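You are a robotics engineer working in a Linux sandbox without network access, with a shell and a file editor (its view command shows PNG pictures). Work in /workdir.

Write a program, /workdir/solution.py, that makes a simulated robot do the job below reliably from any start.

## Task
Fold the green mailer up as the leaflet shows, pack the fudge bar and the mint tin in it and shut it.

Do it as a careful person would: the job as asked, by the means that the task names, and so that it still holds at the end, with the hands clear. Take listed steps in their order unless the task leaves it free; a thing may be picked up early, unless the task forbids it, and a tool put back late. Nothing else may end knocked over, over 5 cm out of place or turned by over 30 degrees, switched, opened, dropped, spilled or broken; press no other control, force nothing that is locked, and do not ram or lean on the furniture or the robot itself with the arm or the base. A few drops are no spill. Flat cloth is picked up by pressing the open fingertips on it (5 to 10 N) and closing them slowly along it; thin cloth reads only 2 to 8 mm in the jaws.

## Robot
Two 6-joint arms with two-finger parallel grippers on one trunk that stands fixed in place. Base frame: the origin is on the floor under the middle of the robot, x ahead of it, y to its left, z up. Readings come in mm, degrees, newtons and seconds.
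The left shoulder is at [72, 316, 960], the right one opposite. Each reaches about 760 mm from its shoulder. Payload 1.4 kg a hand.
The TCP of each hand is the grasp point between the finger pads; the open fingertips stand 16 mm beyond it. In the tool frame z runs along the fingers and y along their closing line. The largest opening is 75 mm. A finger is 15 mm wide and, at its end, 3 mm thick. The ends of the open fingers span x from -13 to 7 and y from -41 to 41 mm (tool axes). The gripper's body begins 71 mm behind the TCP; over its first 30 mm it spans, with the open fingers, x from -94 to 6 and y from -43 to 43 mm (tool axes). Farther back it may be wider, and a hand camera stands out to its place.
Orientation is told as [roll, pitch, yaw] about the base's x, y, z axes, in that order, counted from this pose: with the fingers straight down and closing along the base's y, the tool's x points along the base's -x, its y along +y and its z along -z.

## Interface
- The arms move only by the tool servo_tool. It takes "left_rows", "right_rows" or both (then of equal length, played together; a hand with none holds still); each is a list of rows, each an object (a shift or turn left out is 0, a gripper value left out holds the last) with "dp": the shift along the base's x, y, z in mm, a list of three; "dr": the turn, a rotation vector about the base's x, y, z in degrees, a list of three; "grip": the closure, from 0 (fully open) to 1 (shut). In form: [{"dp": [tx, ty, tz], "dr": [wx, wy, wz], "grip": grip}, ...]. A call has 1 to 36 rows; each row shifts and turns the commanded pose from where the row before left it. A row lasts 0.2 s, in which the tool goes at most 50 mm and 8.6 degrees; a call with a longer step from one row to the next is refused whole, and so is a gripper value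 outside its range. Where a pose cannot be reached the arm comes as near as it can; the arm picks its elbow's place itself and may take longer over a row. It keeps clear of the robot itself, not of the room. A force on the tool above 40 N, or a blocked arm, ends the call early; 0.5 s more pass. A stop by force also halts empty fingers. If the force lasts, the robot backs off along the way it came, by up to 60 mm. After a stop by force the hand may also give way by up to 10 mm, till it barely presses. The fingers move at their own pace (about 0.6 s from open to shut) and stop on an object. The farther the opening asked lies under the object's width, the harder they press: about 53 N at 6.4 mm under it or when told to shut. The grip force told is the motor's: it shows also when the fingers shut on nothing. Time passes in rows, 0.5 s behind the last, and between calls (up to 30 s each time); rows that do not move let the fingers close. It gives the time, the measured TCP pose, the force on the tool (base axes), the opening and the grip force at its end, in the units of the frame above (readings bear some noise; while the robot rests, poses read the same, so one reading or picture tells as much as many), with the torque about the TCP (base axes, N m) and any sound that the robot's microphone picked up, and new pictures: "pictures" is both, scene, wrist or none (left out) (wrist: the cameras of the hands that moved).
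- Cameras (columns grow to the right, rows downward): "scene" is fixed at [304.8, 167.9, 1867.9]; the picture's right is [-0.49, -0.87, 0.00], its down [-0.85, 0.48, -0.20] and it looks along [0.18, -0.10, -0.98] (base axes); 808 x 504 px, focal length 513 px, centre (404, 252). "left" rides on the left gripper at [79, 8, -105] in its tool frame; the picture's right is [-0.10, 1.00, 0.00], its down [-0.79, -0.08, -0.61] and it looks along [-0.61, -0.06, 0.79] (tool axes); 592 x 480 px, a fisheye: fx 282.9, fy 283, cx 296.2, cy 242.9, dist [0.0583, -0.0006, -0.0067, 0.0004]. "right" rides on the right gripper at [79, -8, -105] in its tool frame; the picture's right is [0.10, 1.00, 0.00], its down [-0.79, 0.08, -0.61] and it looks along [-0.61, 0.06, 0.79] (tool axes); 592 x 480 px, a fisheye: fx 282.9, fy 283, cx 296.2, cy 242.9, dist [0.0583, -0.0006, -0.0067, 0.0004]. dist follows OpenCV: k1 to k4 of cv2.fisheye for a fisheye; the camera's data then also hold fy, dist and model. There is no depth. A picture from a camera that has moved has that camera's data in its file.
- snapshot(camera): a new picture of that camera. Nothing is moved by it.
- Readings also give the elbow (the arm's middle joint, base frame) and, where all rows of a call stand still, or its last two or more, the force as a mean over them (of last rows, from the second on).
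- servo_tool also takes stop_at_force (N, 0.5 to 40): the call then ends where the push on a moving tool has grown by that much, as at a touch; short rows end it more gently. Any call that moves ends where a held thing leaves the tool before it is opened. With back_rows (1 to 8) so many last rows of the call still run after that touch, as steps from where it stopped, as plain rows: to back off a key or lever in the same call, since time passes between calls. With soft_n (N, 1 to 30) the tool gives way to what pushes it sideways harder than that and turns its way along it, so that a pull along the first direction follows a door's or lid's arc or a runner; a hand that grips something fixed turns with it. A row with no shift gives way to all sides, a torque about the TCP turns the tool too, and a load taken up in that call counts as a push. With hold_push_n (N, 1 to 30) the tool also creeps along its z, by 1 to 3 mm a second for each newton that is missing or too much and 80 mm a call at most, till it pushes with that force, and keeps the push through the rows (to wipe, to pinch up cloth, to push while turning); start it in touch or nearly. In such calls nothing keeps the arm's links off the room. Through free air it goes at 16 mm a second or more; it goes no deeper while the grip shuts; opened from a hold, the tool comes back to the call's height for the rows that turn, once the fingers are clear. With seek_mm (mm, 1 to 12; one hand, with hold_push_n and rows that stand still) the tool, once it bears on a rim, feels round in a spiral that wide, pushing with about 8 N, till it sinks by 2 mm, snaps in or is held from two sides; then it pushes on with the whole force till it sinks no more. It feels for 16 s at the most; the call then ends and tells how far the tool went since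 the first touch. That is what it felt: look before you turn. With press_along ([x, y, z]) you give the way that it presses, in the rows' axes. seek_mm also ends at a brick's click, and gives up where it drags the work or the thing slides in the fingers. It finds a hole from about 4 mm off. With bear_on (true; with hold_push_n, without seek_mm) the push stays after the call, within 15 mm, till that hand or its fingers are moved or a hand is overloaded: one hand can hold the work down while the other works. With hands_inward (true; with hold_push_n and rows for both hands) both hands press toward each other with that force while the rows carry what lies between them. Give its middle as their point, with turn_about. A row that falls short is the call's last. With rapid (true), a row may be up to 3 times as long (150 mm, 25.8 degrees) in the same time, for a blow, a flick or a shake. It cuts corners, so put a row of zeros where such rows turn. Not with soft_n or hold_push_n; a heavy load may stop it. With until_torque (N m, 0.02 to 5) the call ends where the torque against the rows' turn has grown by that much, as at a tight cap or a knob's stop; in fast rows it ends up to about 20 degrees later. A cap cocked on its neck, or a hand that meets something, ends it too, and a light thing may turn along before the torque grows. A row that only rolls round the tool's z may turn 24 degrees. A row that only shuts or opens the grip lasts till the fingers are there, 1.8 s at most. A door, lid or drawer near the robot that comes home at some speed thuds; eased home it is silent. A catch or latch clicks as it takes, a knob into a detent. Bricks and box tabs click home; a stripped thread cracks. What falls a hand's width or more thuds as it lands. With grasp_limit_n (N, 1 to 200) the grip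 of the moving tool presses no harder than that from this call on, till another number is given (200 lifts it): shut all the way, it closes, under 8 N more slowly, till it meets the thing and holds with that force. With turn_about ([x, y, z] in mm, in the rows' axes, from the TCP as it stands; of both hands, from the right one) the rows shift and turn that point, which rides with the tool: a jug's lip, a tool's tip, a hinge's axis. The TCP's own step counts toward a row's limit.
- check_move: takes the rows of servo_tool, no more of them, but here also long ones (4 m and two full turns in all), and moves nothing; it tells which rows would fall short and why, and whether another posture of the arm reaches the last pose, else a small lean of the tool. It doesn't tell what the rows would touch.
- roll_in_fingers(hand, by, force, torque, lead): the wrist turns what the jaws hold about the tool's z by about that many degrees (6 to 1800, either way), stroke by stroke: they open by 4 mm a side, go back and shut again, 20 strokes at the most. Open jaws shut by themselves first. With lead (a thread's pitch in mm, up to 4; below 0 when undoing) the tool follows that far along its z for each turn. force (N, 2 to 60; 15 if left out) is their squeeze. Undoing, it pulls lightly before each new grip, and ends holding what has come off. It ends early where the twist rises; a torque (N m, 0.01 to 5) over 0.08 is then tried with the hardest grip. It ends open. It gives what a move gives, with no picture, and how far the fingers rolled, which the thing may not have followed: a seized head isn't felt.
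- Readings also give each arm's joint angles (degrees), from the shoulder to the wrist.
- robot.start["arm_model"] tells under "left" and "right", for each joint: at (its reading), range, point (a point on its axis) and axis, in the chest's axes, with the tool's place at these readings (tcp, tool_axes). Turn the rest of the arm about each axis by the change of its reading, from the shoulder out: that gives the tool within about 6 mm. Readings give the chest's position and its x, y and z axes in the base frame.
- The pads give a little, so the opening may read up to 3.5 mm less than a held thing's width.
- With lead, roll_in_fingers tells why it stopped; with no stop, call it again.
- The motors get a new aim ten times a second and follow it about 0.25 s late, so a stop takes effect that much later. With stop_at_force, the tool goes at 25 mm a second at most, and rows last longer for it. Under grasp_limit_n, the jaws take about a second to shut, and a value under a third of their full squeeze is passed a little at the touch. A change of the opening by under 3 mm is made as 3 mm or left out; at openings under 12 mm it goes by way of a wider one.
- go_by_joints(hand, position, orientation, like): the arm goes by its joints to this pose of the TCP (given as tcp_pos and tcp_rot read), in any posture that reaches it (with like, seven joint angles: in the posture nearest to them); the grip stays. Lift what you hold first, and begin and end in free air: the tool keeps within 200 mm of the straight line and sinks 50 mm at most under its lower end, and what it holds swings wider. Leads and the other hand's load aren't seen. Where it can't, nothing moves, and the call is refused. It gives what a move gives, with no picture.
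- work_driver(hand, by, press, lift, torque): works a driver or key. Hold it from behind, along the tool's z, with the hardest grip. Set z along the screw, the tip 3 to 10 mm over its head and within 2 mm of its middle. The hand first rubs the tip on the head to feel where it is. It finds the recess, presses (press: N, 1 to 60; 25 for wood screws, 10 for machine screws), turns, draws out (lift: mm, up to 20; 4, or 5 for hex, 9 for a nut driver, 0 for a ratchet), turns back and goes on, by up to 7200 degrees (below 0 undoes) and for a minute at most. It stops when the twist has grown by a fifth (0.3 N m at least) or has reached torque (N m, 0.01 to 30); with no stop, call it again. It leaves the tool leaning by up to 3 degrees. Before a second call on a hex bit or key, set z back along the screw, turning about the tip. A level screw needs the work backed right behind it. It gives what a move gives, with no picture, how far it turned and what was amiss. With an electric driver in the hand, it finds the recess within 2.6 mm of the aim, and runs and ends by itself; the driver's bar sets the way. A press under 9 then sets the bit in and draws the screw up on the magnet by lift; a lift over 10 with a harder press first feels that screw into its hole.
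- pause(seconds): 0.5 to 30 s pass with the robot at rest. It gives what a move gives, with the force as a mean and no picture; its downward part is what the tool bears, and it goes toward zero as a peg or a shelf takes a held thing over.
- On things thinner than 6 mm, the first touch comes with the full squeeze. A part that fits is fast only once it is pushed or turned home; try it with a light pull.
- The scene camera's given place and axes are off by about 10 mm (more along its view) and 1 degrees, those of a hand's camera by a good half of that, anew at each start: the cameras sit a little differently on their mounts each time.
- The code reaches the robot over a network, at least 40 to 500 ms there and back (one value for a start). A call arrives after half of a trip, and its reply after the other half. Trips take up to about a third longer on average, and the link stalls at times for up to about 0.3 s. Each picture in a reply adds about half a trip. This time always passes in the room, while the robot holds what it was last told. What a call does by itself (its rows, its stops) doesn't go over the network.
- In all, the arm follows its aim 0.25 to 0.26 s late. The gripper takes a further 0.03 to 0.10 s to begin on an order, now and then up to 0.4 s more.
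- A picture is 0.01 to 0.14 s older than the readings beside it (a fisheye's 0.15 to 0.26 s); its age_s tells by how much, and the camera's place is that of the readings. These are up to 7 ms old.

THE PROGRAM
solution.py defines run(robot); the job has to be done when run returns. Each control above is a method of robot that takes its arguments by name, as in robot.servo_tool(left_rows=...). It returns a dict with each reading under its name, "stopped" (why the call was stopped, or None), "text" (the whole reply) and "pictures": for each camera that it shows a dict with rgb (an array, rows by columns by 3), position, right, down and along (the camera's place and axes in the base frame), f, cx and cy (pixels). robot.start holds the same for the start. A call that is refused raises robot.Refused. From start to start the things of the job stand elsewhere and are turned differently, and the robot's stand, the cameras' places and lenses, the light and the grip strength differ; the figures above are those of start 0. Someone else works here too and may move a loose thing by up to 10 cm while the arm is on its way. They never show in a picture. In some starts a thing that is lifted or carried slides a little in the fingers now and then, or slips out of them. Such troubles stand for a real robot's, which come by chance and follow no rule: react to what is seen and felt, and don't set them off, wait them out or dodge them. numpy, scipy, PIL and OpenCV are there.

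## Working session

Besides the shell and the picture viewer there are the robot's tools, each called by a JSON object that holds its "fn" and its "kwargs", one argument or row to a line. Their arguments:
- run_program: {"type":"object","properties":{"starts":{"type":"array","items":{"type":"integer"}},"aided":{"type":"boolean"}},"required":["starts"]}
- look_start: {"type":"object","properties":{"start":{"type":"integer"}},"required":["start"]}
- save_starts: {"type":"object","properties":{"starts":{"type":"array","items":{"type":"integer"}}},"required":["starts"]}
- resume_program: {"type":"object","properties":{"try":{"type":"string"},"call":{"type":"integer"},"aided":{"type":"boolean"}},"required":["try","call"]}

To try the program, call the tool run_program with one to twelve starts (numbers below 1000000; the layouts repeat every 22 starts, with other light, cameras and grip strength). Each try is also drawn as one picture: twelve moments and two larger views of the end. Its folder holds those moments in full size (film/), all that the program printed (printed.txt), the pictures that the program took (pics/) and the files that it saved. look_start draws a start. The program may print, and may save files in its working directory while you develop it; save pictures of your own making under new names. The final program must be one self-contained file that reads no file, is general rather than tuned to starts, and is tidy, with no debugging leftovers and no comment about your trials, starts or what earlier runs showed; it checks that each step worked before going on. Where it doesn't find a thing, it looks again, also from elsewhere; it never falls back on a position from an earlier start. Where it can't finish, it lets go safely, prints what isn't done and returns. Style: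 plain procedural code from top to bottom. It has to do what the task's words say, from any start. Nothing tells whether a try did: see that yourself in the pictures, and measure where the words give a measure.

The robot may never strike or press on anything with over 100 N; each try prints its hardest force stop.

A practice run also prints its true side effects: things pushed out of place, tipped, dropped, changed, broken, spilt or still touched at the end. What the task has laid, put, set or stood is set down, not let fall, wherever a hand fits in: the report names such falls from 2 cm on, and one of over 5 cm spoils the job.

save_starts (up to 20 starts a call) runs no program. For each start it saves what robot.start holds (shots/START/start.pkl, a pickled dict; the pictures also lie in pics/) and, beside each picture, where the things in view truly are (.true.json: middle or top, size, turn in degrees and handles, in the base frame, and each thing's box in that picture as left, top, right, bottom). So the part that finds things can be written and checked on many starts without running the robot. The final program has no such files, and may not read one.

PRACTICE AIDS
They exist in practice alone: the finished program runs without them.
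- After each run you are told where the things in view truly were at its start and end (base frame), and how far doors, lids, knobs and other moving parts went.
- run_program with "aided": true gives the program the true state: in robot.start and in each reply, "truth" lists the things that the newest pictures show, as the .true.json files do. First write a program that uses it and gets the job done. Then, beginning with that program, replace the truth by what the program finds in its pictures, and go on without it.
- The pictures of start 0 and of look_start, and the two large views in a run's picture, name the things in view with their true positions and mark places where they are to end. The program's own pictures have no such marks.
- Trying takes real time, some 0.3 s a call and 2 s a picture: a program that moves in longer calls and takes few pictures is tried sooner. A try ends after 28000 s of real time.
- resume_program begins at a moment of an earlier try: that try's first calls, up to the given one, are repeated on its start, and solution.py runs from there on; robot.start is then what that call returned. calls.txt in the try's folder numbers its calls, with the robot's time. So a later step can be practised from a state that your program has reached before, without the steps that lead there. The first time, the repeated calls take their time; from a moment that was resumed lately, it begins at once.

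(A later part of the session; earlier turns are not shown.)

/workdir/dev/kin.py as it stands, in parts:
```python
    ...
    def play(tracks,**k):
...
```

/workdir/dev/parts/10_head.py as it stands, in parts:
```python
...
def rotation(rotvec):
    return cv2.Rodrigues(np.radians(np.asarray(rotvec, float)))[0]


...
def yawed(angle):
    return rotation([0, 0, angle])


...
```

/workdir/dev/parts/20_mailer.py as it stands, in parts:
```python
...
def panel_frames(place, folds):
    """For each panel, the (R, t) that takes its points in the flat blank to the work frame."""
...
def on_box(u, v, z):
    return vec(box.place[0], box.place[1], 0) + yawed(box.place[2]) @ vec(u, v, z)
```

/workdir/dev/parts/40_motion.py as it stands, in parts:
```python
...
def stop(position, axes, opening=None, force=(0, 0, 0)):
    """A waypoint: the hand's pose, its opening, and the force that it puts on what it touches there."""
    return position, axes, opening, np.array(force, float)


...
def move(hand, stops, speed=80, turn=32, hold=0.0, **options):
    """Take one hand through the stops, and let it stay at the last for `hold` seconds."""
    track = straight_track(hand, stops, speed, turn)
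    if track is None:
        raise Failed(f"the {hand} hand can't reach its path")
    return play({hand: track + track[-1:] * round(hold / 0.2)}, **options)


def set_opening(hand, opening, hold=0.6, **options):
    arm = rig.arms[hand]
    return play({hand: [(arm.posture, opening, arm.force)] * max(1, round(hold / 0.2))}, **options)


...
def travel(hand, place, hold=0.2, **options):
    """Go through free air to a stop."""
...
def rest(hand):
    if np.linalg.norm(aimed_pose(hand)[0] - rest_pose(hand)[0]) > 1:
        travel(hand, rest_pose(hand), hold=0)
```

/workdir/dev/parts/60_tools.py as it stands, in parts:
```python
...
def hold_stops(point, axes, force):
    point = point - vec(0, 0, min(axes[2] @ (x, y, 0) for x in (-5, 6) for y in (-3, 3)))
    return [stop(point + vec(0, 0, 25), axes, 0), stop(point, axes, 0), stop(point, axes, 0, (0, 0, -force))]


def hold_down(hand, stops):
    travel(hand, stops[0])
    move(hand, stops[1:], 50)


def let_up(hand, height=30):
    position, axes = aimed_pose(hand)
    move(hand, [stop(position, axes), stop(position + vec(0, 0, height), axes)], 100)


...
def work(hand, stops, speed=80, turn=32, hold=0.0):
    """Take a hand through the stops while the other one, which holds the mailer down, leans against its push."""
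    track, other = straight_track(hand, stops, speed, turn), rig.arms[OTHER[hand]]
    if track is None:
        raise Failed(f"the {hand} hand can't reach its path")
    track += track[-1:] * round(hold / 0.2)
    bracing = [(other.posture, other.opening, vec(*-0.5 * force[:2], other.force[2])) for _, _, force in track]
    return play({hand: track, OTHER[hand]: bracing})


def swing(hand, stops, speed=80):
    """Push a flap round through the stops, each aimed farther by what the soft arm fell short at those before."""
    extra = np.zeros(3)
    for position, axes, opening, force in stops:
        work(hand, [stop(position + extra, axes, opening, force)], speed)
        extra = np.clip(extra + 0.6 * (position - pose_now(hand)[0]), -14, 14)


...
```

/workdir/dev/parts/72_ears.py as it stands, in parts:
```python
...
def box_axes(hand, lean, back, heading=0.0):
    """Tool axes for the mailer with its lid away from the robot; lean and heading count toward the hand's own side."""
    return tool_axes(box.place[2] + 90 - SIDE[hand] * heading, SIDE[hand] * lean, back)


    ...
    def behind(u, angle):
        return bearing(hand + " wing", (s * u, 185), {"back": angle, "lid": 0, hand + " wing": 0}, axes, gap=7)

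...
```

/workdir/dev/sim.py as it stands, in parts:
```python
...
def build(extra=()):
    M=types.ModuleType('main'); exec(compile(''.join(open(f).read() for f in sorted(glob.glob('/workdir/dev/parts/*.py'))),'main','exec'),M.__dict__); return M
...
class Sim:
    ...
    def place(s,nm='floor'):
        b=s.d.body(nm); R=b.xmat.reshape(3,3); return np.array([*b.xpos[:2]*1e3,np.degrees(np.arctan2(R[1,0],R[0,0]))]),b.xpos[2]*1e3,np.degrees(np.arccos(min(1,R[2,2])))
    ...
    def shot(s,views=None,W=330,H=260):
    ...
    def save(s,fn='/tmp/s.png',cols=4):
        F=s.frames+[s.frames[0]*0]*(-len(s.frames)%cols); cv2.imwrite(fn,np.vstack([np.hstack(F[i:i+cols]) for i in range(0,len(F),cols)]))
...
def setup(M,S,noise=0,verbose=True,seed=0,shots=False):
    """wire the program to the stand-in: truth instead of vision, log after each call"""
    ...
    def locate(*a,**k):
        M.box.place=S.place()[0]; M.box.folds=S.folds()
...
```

```bash
cd /workdir; python3 - <<'E'
s=open('dev/parts/60_tools.py').read()
s=s.replace('''    """Take a hand through the stops while the other one, which holds the mailer down, leans against its push."""''','''    """Take a hand through the stops; the other one, if it holds the mailer down, leans against its push."""''')
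s=s.replace('''    return play({hand: track, OTHER[hand]: bracing})''','''    return play({hand: track, OTHER[hand]: bracing} if other.force[2] < 0 else {hand: track})''')
open('dev/parts/60_tools.py','w').write(s)
E
cat > dev/parts/78_lid.py <<'E'
# ---------------------------------------------------------------- the wings, the tuck and the lid

CREASE_MOMENT = 290.0


def from_side(hand, tilt, turn=0.0):
    """Tool axes with the jaws closing along v, the wrist tilted to the hand's own side and turned toward the front."""
    return rotation(yawed(box.place[2])[:, 0] * turn) @ box_axes(hand, 0, tilt, -90)


def front_finger(hand, point, axes, opening, force=(0, 0, 0)):
    """The stop at which the fingertip on the front's side is at the point."""
    return stop(point - SIDE[hand] * axes[:, 1] * opening / 2, axes, opening, force)


def on_panel(name, point, folds):
    """Where a point of the flat blank is with these folds, and the way that its panel's inside faces."""
    turn, origin = panel_frames(box.place, {**box.folds, **folds})[name]
    return turn @ vec(*point) + origin, turn[:, 2]


def lid_lean():
    return box.folds["back"] + box.folds["lid"] - 90


def on_tuck(hand, angle, opening=None, down=0.0, away=0.0):
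    """The stop at which a hand has the tuck, bent by `angle`, between its fingers."""
    axes = from_side(hand, 52, lid_lean() + angle)
    point, _ = on_panel("tuck", (SIDE[hand] * 25, TUCK_V + 20, 1.5), {"tuck": angle})
    return stop(point - away * axes[:, 2], axes, opening, (0, 0, -down))


def grip_tuck(hand):
    """Take the tuck, and hold the lid and the mailer under it down by it."""
    travel(hand, on_tuck(hand, box.folds["tuck"], 50, away=80))
    move(hand, [on_tuck(hand, box.folds["tuck"])], hold=0.2)
    set_opening(hand, 0, 1.2, grasp_limit_n=25)
    move(hand, [on_tuck(hand, box.folds["tuck"], down=7)], 60)


def release_tuck(hand):
    move(hand, [on_tuck(hand, box.folds["tuck"])])
    set_opening(hand, 40)
    move(hand, [on_tuck(hand, box.folds["tuck"], away=80)], 100)


def fold_wing(hand):
    """Sweep a wing round with one finger and pinch it flat to the lid, so that it stays at over a right angle."""
    name, s, axes = hand + " wing", SIDE[hand], from_side(hand, 62, lid_lean())

    def sweeping(angle, force, radius=44, gap=3):
        point, inward = on_panel(name, (s * (WING_U + radius), LID_V + 60, -gap), {name: angle})
        return front_finger(hand, point, axes, 62, force * inward)

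    def astride_lid(u, opening):
        return stop(on_panel("lid", (s * u, LID_V + 60, 3), {})[0], axes, opening)

    travel(hand, sweeping(0, 0, 85, 25))
    move(hand, [sweeping(0, 0, 44, 22)], 100)
    swing(hand, [sweeping(a, 4, gap=6 - a / 30) for a in (15, 38, 60, 82, 104, 124, 142)])
    work(hand, [astride_lid(44, 30)], 50)
    set_opening(hand, 0, 4, grasp_limit_n=14)
    set_opening(hand, 72)
    move(hand, [astride_lid(150, 72)], 100)
    box.folds[name] = 100


def crease_tuck(hand):
    """Bend the held tuck forward as far as the wrist goes."""
    move(hand, [on_tuck(hand, a, down=7) for a in (25, 50, 72 - lid_lean())], 60, hold=3)
    box.folds["tuck"] = 42


def shut_lid(hand):
    """Bend the tuck down with one finger, take it and the lid between the jaws, lead it in, and press the lid home."""
    s, start, to_box = SIDE[hand], box.folds["lid"], yawed(box.place[2])

    def clawing(lid, tuck, opening, lid_moment=0.0, tuck_moment=0.0, gap=2):
        folds = {"lid": lid, "tuck": tuck}
        point = on_panel("tuck", (s * 15, TUCK_V + 34, -gap), folds)[0]
        creases = [on_panel("lid", (0, v, 1.5), folds)[0] for v in (LID_V, TUCK_V)]
        levers = [np.cross(to_box[:, 0], point - crease) for crease in creases] + [to_box[:, 0]]
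        force = np.linalg.solve(levers, vec(lid_moment, tuck_moment, 0))
        return front_finger(hand, point, from_side(hand, 58, max(-20, lid - 35)), opening, force)

    def leading(lid):
        position, axes, _, _ = clawing(lid, 110, 43)
        return stop(position, axes, None, (0, 0, -CREASE_MOMENT / (88 * sin(lid + 11))))

    def pressing(lid, turn, opening, down):
        point = on_panel("lid", (s * 15, TUCK_V - 34, -2), {"lid": lid})[0]
        return front_finger(hand, point, from_side(hand, 58, turn), -opening, (0, 0, -down))[:2] + (opening, vec(0, 0, -down))

    travel(hand, clawing(start, box.folds["tuck"], 62, gap=35))
    move(hand, [clawing(start, box.folds["tuck"], 62)], 50)
    swing(hand, [clawing(lid, tuck, 62, 100 + 12 * lid, share * CREASE_MOMENT)
                 for lid, tuck, share in ((start + 2, 58, 0.55), (4, 74, 1), (6, 88, 1), (9, 100, 1), (15, 108, 1))], 60)
    move(hand, [stop(*leading(15)[:2], 46, leading(15)[3])], 50)
    set_opening(hand, 0, 1.2, grasp_limit_n=13)
    for lid in (30, 45, 58, 66, 73):
        move(hand, [leading(lid)], 50)
    move(hand, [pressing(75, 20, 62, 4)], 40)
    heard = move(hand, [pressing(80, 0, 62, 5), pressing(90, 0, 62, 12)], 30, hold=1)
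    move(hand, [pressing(90, 0, 62, 0)])
    let_up(hand, 80)
    return heard


E
cat > /tmp/s.py <<'E'
import sys; sys.path.insert(0,'/workdir/dev')
from sim import *
M=build()
F={'front':90,'back':90,**{f'{h} {n}':90 for h in('left','right') for n in('front ear','back ear','outer','top','inner')}}
S=Sim(M,4,(420,0,-90),F,{'fudge bar':[426,32,0,3],'mint tin':[426,-32,0,3]},mu=.65); setup(M,S,shots=False); S.views=[(-50,25,700,0,0,110)]
for h in M.HANDS: M.rest(h)
M.locate(); M.grip_tuck('left'); M.fold_wing('right'); M.rest('right'); M.release_tuck('left'); M.rest('left'); M.locate()
M.grip_tuck('right'); M.fold_wing('left'); M.rest('left')
M.crease_tuck('right'); M.release_tuck('right'); M.locate(); S.film=(S.t,999,10); S.inner=True
try: M.shut_lid('right')
finally: S.shot(); S.save('/tmp/s.png',5)
E
time python3 /tmp/s.py | sed -E 's/[lr]f[-+]1_[0-9]>T:[0-9]+ ?//g; s/(floor|B|[lr][io])~[a-z]+:[0-9]+ ?//g'
```

```text
2 <module>:6 l e1,1,-0 w75 box420,-0,-90 |  
3 <module>:6 r e-1,0,-1 w75 box420,-0,-90 |  
7 grip_tuck:1250 l e-0,-1,1 w50 box420,-0,-90 |  
8 grip_tuck:1251 l e0,0,2 w50 box420,-0,-90 |  
10 grip_tuck:1252 l e0,0,2 w3 box420,0,-90 |  
11 grip_tuck:1253 l e0,0,2 w3 box420,0,-90 |  
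15 fold_wing:1273 r e1,-1,-1 w62 box420,0,-90 |  
16 fold_wing:1274 r e-1,0,-1 w62 box420,0,-90 |  
17 fold_wing:1275 r e-2,-2,-3 w62 l e0,-0,1 w3 box419,1,-91 rw=12 | rf+1_1>rw:1 rf+1_0>rw:4  
18 fold_wing:1275 r e-0,2,-4 w61 l e1,-2,1 w3 box418,0,-91 rw=27 | rf+1_0>rw:5  
19 fold_wing:1275 r e4,5,-5 w62 l e1,-2,1 w3 box418,0,-91 rw=47 | rf+1_0>rw:5  
20 fold_wing:1275 r e7,6,-6 w62 l e1,-2,1 w3 box418,0,-91 rw=74 | rf+1_0>rw:6  
21 fold_wing:1275 r e10,8,-6 w62 l e0,-1,1 w3 box418,1,-91 rw=98 | rf+1_0>rw:7  
22 fold_wing:1275 r e14,9,-6 w62 l e-1,-1,1 w3 box418,2,-90 rw=119 | rf+1_0>rw:6  
23 fold_wing:1275 r e16,9,-6 w62 l e-3,1,1 w3 box419,3,-90 L=1 rw=138 | rf+1_0>rw:6  
24 fold_wing:1276 r e4,-6,-1 w30 l e-3,4,0 w3 box419,3,-90 B=87 rw=143 | rf+1_0>rw:5  
29 fold_wing:1277 r e4,1,-2 w6 box419,4,-90 B=88 T=0 rw=175 | rf-1_1>L:10 rf-1_2>L:4 rf+1_0>rw:16 rf-1_1>rw:5 rf-1_2>rw:1 rf-1_0>L:3  
30 fold_wing:1278 r e5,0,-3 w72 box419,4,-90 T=2 rw=130 | rf-1_0>L:3 rf-1_1>L:4 rf-1_2>L:2 rf-1_1>rw:2 rf+1_0>rw:14  
32 fold_wing:1279 r e1,-0,0 w72 box419,4,-90 rw=104 | rf+1_0>rw:2  
35 <module>:7 r e-1,1,0 w72 box419,4,-90 |  
36 release_tuck:1257 l e-3,2,-0 w3 box419,4,-90 |  
37 release_tuck:1258 l e-2,1,0 w40 box419,4,-90 |  
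39 release_tuck:1259 l e-0,-0,-2 w40 box419,4,-90 |  
42 <module>:7 l e1,1,-0 w40 box419,4,-90 |  
46 grip_tuck:1250 r e0,-1,1 w50 box419,4,-90 |  
47 grip_tuck:1251 r e-0,-0,2 w50 box419,4,-90 |  
49 grip_tuck:1252 r e-0,0,2 w3 box419,4,-90 |  
50 grip_tuck:1253 r e-0,0,2 w3 box419,4,-90 |  
54 fold_wing:1273 l e-2,-1,-1 w62 box419,4,-90 |  
55 fold_wing:1274 l e0,0,-1 w62 box419,4,-90 |  
56 fold_wing:1275 l e2,-2,-3 w62 r e-0,-0,1 w3 box418,3,-89 lw=13 | lf-1_1>lw:1 lf-1_0>lw:4  
57 fold_wing:1275 l e0,2,-4 w61 r e-1,-2,1 w3 box417,3,-89 lw=28 | lf-1_0>lw:5  
58 fold_wing:1275 l e-4,5,-5 w62 r e-1,-2,1 w3 box417,3,-89 lw=47 | lf-1_0>lw:5  
59 fold_wing:1275 l e-7,6,-6 w62 r e-1,-2,1 w3 box417,3,-89 lw=73 | lf-1_0>lw:6  
60 fold_wing:1275 l e-10,8,-6 w62 r e-1,-1,1 w3 box417,3,-89 lw=99 | lf-1_0>lw:7  
61 fold_wing:1275 l e-14,9,-6 w62 r e1,-1,1 w3 box418,2,-89 lw=120 | lf-1_0>lw:6  
62 fold_wing:1275 l e-15,9,-6 w62 r e2,1,1 w3 box418,1,-90 lw=138 | lf-1_0>lw:6  
63 fold_wing:1276 l e-3,-6,-1 w30 r e3,4,0 w3 box419,1,-90 B=87 L=3 lw=143 | lf-1_0>lw:5  
68 fold_wing:1277 l e-3,0,-2 w6 box418,0,-89 B=89 T=0 lw=175 | lf+1_1>L:9 lf-1_0>lw:15 lf+1_2>L:4 lf+1_1>lw:4 lf+1_2>lw:1 lf+1_0>L:3  
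69 fold_wing:1278 l e-5,-0,-3 w72 box419,0,-90 T=2 lw=130 | lf+1_0>L:3 lf+1_1>L:3 lf+1_2>L:1 lf-1_0>lw:14 lf+1_1>lw:2  
71 fold_wing:1279 l e-1,-0,0 w72 box419,0,-90 lw=104 | lf-1_0>lw:1  
74 <module>:8 l e1,1,0 w72 box419,0,-90 |  
80 crease_tuck:1285 r e2,-1,-0 w3 box420,1,-90 B=87 L=6 T=69 |  
82 release_tuck:1257 r e1,-1,0 w3 box420,2,-90 B=90 L=1 T=41 |  
83 release_tuck:1258 r e1,-1,0 w40 box420,2,-90 |  
85 release_tuck:1259 r e-1,1,1 w40 box420,2,-90 |  Traceback (most recent call last):
  File "/tmp/s.py", line 10, in <module>
    try: M.shut_lid('right')
         ~~~~~~~~~~^^^^^^^^^
  File "main", line 1309, in shut_lid
  File "main", line 439, in travel
main.Failed: the right hand finds no way to its place

real	0m19.286s
user	0m18.800s
sys	0m0.119s
```

```bash
cd /workdir; python3 - <<'E'
s=open('dev/parts/78_lid.py').read()
s=s.replace("from_side(hand, 58, max(-20, lid - 35))","from_side(hand, 60, max(-0.7 * lid, lid - 35))")
s=s.replace("(9, 100, 1), (15, 108, 1))","(10, 100, 1), (20, 108, 1))").replace("leading(15)","leading(20)").replace("(30, 45, 58, 66, 73)","(34, 47, 58, 66, 73)").replace("from_side(hand, 58, turn)","from_side(hand, 60, turn)")
open('dev/parts/78_lid.py','w').write(s)
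E
cat > /tmp/s.py <<'E'
import sys; sys.path.insert(0,'/workdir/dev')
from sim import *
M=build()
F={'front':90,'back':90,'tuck':41,'left wing':103,'right wing':103,**{f'{h} {n}':90 for h in('left','right') for n in('front ear','back ear','outer','top','inner')}}
S=Sim(M,4,(420,0,-90),F,{'fudge bar':[426,32,0,3],'mint tin':[426,-32,0,3]},mu=.65); setup(M,S,shots=True); S.views=[(-35,20,600,0,0,90)]
for h in M.HANDS: M.rest(h)
S.frames=[]; M.locate(); S.inner=True
try: M.shut_lid('right')
finally: S.save('/tmp/s.png',5)
E
time python3 /tmp/s.py | sed -E 's/(floor|B|[lr][io])~[a-z]+:[0-9]+ ?//g'
```

```text
2 <module>:6 l e1,1,-0 w75 box420,0,-90 |  
3 <module>:6 r e-1,0,-1 w75 box420,0,-90 |  
7 shut_lid:1309 r e-0,-1,-0 w62 box420,0,-90 |  
8 shut_lid:1310 r e1,2,-0 w62 box420,0,-90 | rf+1_0>T:1  
10 shut_lid:1311 r e3,0,-6 w62 box420,0,-90 L=9 T=52 | rf+1_0>T:5  
11 shut_lid:1311 r e5,1,-6 w62 box420,0,-90 L=13 T=60 | rf+1_0>T:9  
11 shut_lid:1311 r e7,3,0 w62 box420,0,-90 L=15 | rf+1_0>T:10  
12 shut_lid:1311 r e8,3,9 w63 box420,0,-90 L=20 | rf+1_0>T:12  
14 shut_lid:1311 r e1,-7,-9 w63 box439,5,-89 L=52 T=49 | rf+1_0>T:20  
15 shut_lid:1313 r e-0,-6,-15 w46 box448,2,-89 T=46 | rf+1_0>T:7  
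16 shut_lid:1314 r e0,-9,-13 w-1 box458,3,-88 L=58 T=41^49 | rf+1_0>T:9 rf-1_0>L:4 rf+1_0>L:5  
18 shut_lid:1316 r e3,-3,-10 w-1 box462,3,-88 L=62 T=44 | rf-1_0>L:12 rf+1_0>L:13 rf-1_0>T:4  
19 shut_lid:1316 r e3,-3,-8 w-1 box463,3,-88 L=67 T=46 | rf-1_0>T:3  
20 shut_lid:1316 r e3,-3,-6 w-1 box465,3,-88 L=71 T=48 | rf-1_0>T:5  
21 shut_lid:1316 r e3,-2,-4 w-1 box467,4,-88 L=74 | rf-1_0>T:3  
22 shut_lid:1316 r e2,-3,-5 w-1 box468,4,-88 L=78 | rf-1_0>T:2 rf+1_0>T:2  
23 shut_lid:1317 r e3,-13,-14 w62 box479,6,-87 L=75 T=53 | rf-1_0>T:3  
26 shut_lid:1318 r e18,-21,-39 w62 box489,8,-84 L=48^81 T=41 | rf-1_0>T:5 rf-1_1>T:4 rf-1_2>T:5 rf-1_3>T:3  
28 shut_lid:1319 r e-0,-2,-2 w62 box489,8,-84 |  
29 shut_lid:1320 r e-1,-1,-0 w62 box489,8,-84 |  
real	0m5.418s
user	0m5.432s
sys	0m0.060s
```

```bash
cd /workdir; python3 - <<'E'
s=open('dev/parts/78_lid.py').read()
a=s.index("    swing(hand, [clawing(lid, tuck, 62, 100"); b=s.index("    move(hand, [stop(*leading(20)")
s=s[:a]+'''    swing(hand, [clawing(lid, tuck, 62, CREASE_MOMENT * min(1, lid / 12), CREASE_MOMENT * min(1, (tuck - 41) / 28))
                 for lid, tuck in ((start + 6, 47), (12, 56), (14, 68), (15, 82), (17, 96), (20, 108))], 60)
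'''+s[b:]
s=s.replace("TUCK_V + 34, -gap","TUCK_V + 37, -gap")
open('dev/parts/78_lid.py','w').write(s)
E
sed -i 's/mu=.65/mu=float(sys.argv[1])/' /tmp/s.py
for m in .5 .9 .65; do python3 /tmp/s.py $m | sed -E 's/(floor|B|[lr][io])~[a-z]+:[0-9]+ ?//g' | tail -n +4; done
```

```text
8 shut_lid:1310 r e1,2,-1 w62 box420,0,-90 | rf+1_0>T:0  
9 shut_lid:1311 r e2,1,-2 w62 box420,0,-90 L=8 T=48 | rf+1_0>T:2  
10 shut_lid:1311 r e3,-0,-6 w62 box420,0,-90 L=17 T=55 | rf+1_0>T:4  
11 shut_lid:1311 r e4,-0,-7 w62 box420,0,-90 L=20 T=63 | rf+1_0>T:7  
12 shut_lid:1311 r e5,-1,-2 w63 box420,0,-90 L=22 T=67 | rf+1_0>T:8  
13 shut_lid:1311 r e4,-4,4 w63 box420,0,-90 L=25 T=73 | rf+1_0>T:10  
14 shut_lid:1311 r e1,-7,-8 w63 box447,1,-89 L=45 T=63 | rf+1_0>T:14  
15 shut_lid:1313 r e2,-2,-14 w46 box457,0,-89 L=53 T=48 | rf+1_0>T:6 rf-1_0>L:2  
17 shut_lid:1314 r e3,-6,-14 w-1 box460,1,-89 L=59 T=43 | rf-1_0>L:11 rf+1_0>T:6 rf+1_0>L:13  
18 shut_lid:1316 r e4,-2,-10 w-1 box462,1,-89 L=64 T=46 | rf-1_0>L:3 rf+1_0>L:2 rf-1_0>T:2  
19 shut_lid:1316 r e3,-4,-9 w-1 box464,1,-89 L=68 T=49 | rf-1_0>T:5  
20 shut_lid:1316 r e3,-3,-6 w-1 box466,2,-89 L=71 | rf-1_0>T:3  
21 shut_lid:1316 r e2,-4,-5 w-1 box468,2,-89 L=74 | rf-1_0>T:3  
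22 shut_lid:1316 r e2,-4,-5 w-1 box469,2,-89 L=77 | rf-1_0>T:2  
24 shut_lid:1317 r e3,-13,-15 w62 box483,4,-87 L=73 T=56 | rf-1_0>T:2  
27 shut_lid:1318 r e18,-21,-39 w62 box491,6,-85 L=46^77 T=43 | rf-1_0>T:2 rf-1_1>T:2 rf-1_2>T:4 rf-1_3>T:6 lt~lbe:1 rt~rbe:1  
28 shut_lid:1319 r e-0,-2,-2 w62 box491,6,-85 |  
30 shut_lid:1320 r e-1,-1,-0 w62 box491,6,-85 |  
8 shut_lid:1310 r e1,2,-0 w62 box420,0,-90 | rf+1_0>T:0  
9 shut_lid:1311 r e1,1,-1 w62 box420,0,-90 L=8 T=48 | rf+1_0>T:2  
10 shut_lid:1311 r e2,-1,-5 w62 box420,0,-90 L=16 T=56 | rf+1_0>T:4  
11 shut_lid:1311 r e3,-0,-6 w62 box420,-0,-90 L=19 T=64 | rf+1_0>T:7  
12 shut_lid:1311 r e4,-1,-1 w63 box420,0,-90 L=21 T=68 | rf+1_0>T:8  
13 shut_lid:1311 r e3,-4,3 w63 box422,1,-90 L=25 T=76 | rf+1_0>T:10  
14 shut_lid:1311 r e1,-7,-7 w63 box446,3,-89 L=43 T=69^83 | rf+1_0>T:11  
15 shut_lid:1313 r e1,-3,-12 w46 box454,2,-89 L=51 T=52 | rf+1_0>T:8 rf-1_0>L:8  
17 shut_lid:1314 r e2,-7,-13 w-1 box459,2,-88 L=59 T=45 | rf-1_0>L:10 rf+1_0>T:11 rf+1_0>L:13  
18 shut_lid:1316 r e3,0,-9 w-1 box460,2,-88/z3,t2 L=65 | rf-1_0>L:7 rf+1_0>L:6  
19 shut_lid:1316 r e3,1,-6 w-1 box460,2,-88/z6,t6 L=72 | rf-1_0>L:2 rf+1_0>L:1  
20 shut_lid:1316 r e3,-2,-4 w-1 box463,3,-88 T=51 | rf-1_0>L:2 rf-1_0>T:3  
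21 shut_lid:1316 r e3,-1,-4 w-1 box464,3,-88 L=76 | rf-1_0>T:3  
22 shut_lid:1316 r e2,-2,-4 w-1 box464,3,-88 L=80 | rf-1_0>T:2  
24 shut_lid:1317 r e3,-13,-14 w62 box475,5,-88 L=75 T=57 | rf-1_0>T:3  
27 shut_lid:1318 r e17,-22,-38 w62 box483,5,-85 L=70^81 | rf-1_0>T:5 rf-1_1>T:2 rf-1_2>T:2 rf-1_3>T:1  
28 shut_lid:1319 r e0,-2,-2 w62 box494,15,-86 L=48 T=45 | rf-1_3>T:4 rf-1_4>T:1  
30 shut_lid:1320 r e-0,-0,-0 w62 box494,15,-86 |  
8 shut_lid:1310 r e1,2,-1 w62 box420,0,-90 | rf+1_0>T:1  
9 shut_lid:1311 r e1,1,-2 w62 box420,0,-90 L=8 T=48 | rf+1_0>T:2  
10 shut_lid:1311 r e2,-0,-5 w62 box420,0,-90 L=16 T=56 | rf+1_0>T:4  
11 shut_lid:1311 r e3,-0,-6 w62 box420,0,-90 L=19 T=64 | rf+1_0>T:7  
12 shut_lid:1311 r e4,-1,-2 w63 box420,0,-90 L=21 T=67 | rf+1_0>T:8  
13 shut_lid:1311 r e3,-4,3 w63 box421,1,-90 L=25 T=75 | rf+1_0>T:10  
14 shut_lid:1311 r e2,-6,-9 w63 box449,1,-89 L=45 T=66^81 | rf+1_0>T:10  
15 shut_lid:1313 r e2,-2,-13 w46 box456,0,-89 L=52 T=50 | rf+1_0>T:6 rf-1_0>L:3  
17 shut_lid:1314 r e3,-6,-13 w-1 box460,0,-89 L=59 T=44 | rf-1_0>L:3 rf+1_0>T:10 rf+1_0>L:4  
18 shut_lid:1316 r e4,0,-9 w-1 box460,0,-89/z1,t1 L=65 | rf-1_0>L:3 rf+1_0>L:2  
19 shut_lid:1316 r e4,-3,-9 w-1 box464,1,-89 L=68 T=50 | rf-1_0>L:2 rf-1_0>T:6  
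20 shut_lid:1316 r e3,-3,-6 w-1 box466,1,-88 L=71 T=51 | rf-1_0>T:3  
21 shut_lid:1316 r e3,-3,-5 w-1 box467,1,-88 L=74 | rf-1_0>T:3  
22 shut_lid:1316 r e2,-3,-5 w-1 box469,2,-89 L=77 | rf-1_0>T:2  
24 shut_lid:1317 r e3,-13,-15 w62 box482,3,-87 L=72 T=58 | rf-1_0>T:5  
27 shut_lid:1318 r e18,-21,-39 w62 box490,5,-85 L=46^77 T=44 | rf-1_0>T:4 rf-1_1>T:2 rf-1_2>T:2  
28 shut_lid:1319 r e-0,-2,-2 w62 box490,5,-85 |  
30 shut_lid:1320 r e-1,-1,-0 w62 box490,5,-85 | rf-1_4>T:0  
```

```bash
cd /workdir; python3 - <<'E'
s=open('dev/parts/78_lid.py').read()
a=s.index("    swing(hand, [clawing(lid, tuck, 62, CREASE"); b=s.index("    move(hand, [stop(*leading(20)")
s=s[:a]+'''    swing(hand, [clawing(lid, tuck, 62, lid_moment, CREASE_MOMENT * min(1, (tuck - 41) / 28)) for lid, tuck, lid_moment in (
        (start + 6, 47, 130), (11, 56, 230), (13, 68, 220), (14, 82, 180), (16, 96, 180), (20, 108, 220))], 60)
'''+s[b:]
s=s.replace('''    travel(hand, clawing(start, box.folds["tuck"], 62, gap=35))''','''    behind = hold_stops(on_box(0, FLOOR_V + 9, 0), box_axes(OTHER[hand], 48, -12), 16)
    behind[0] = stop(behind[1][0] + to_box @ vec(0, 25, 15), behind[1][1], 0)
    hold_down(OTHER[hand], behind)
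    travel(hand, clawing(start, box.folds["tuck"], 62, gap=35))''')
open('dev/parts/78_lid.py','w').write(s)
E
for m in .5 .65; do python3 /tmp/s.py $m | sed -E 's/(floor|B|[lr][io])~[a-z]+:[0-9]+ ?//g; s/ l e[-0-9,]+ w-?[0-9] / /; s/lf[-+]1_0>table:[0-9]+//g' | tail -n +3; done
```

```text
Traceback (most recent call last):
  File "/tmp/s.py", line 8, in <module>
    try: M.shut_lid('right')
         ~~~~~~~~~~^^^^^^^^^
  File "main", line 1311, in shut_lid
  File "main", line 808, in hold_down
  File "main", line 439, in travel
main.Failed: the left hand finds no way to its place

During handling of the above exception, another exception occurred:

Traceback (most recent call last):
  File "/tmp/s.py", line 9, in <module>
    finally: S.save('/tmp/s.png',5)
             ~~~~~~^^^^^^^^^^^^^^^^
  File "/workdir/dev/sim.py", line 118, in save
    F=s.frames+[s.frames[0]*0]*(-len(s.frames)%cols); cv2.imwrite(fn,np.vstack([np.hstack(F[i:i+cols]) for i in range(0,len(F),cols)]))
                ~~~~~~~~^^^
IndexError: list index out of range
Traceback (most recent call last):
  File "/tmp/s.py", line 8, in <module>
    try: M.shut_lid('right')
         ~~~~~~~~~~^^^^^^^^^
  File "main", line 1311, in shut_lid
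  File "main", line 808, in hold_down
  File "main", line 439, in travel
main.Failed: the left hand finds no way to its place

During handling of the above exception, another exception occurred:

Traceback (most recent call last):
  File "/tmp/s.py", line 9, in <module>
    finally: S.save('/tmp/s.png',5)
             ~~~~~~^^^^^^^^^^^^^^^^
  File "/workdir/dev/sim.py", line 118, in save
    F=s.frames+[s.frames[0]*0]*(-len(s.frames)%cols); cv2.imwrite(fn,np.vstack([np.hstack(F[i:i+cols]) for i in range(0,len(F),cols)]))
                ~~~~~~~~^^^
IndexError: list index out of range
```

```bash
cd /workdir && ls dev dev/parts && wc -l dev/parts/*
```

```text
dev:
__pycache__
driver.py
dry.py
guard.pkl
guard2.pkl
guardfit.py
kin.py
lib0.py
mont.py
parts
search.py
shape.py
sim.py
vis.py

dev/parts:
10_head.py
20_mailer.py
30_arms.py
40_motion.py
50_vision.py
55_calib.py
57_table.py
60_tools.py
65_slide.py
70_walls.py
72_ears.py
75_items.py
78_lid.py
   86 dev/parts/10_head.py
   73 dev/parts/20_mailer.py
  130 dev/parts/30_arms.py
  162 dev/parts/40_motion.py
  183 dev/parts/50_vision.py
  127 dev/parts/55_calib.py
   27 dev/parts/57_table.py
   86 dev/parts/60_tools.py
   81 dev/parts/65_slide.py
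   98 dev/parts/70_walls.py
  108 dev/parts/72_ears.py
   54 dev/parts/75_items.py
  111 dev/parts/78_lid.py
 1326 total
```

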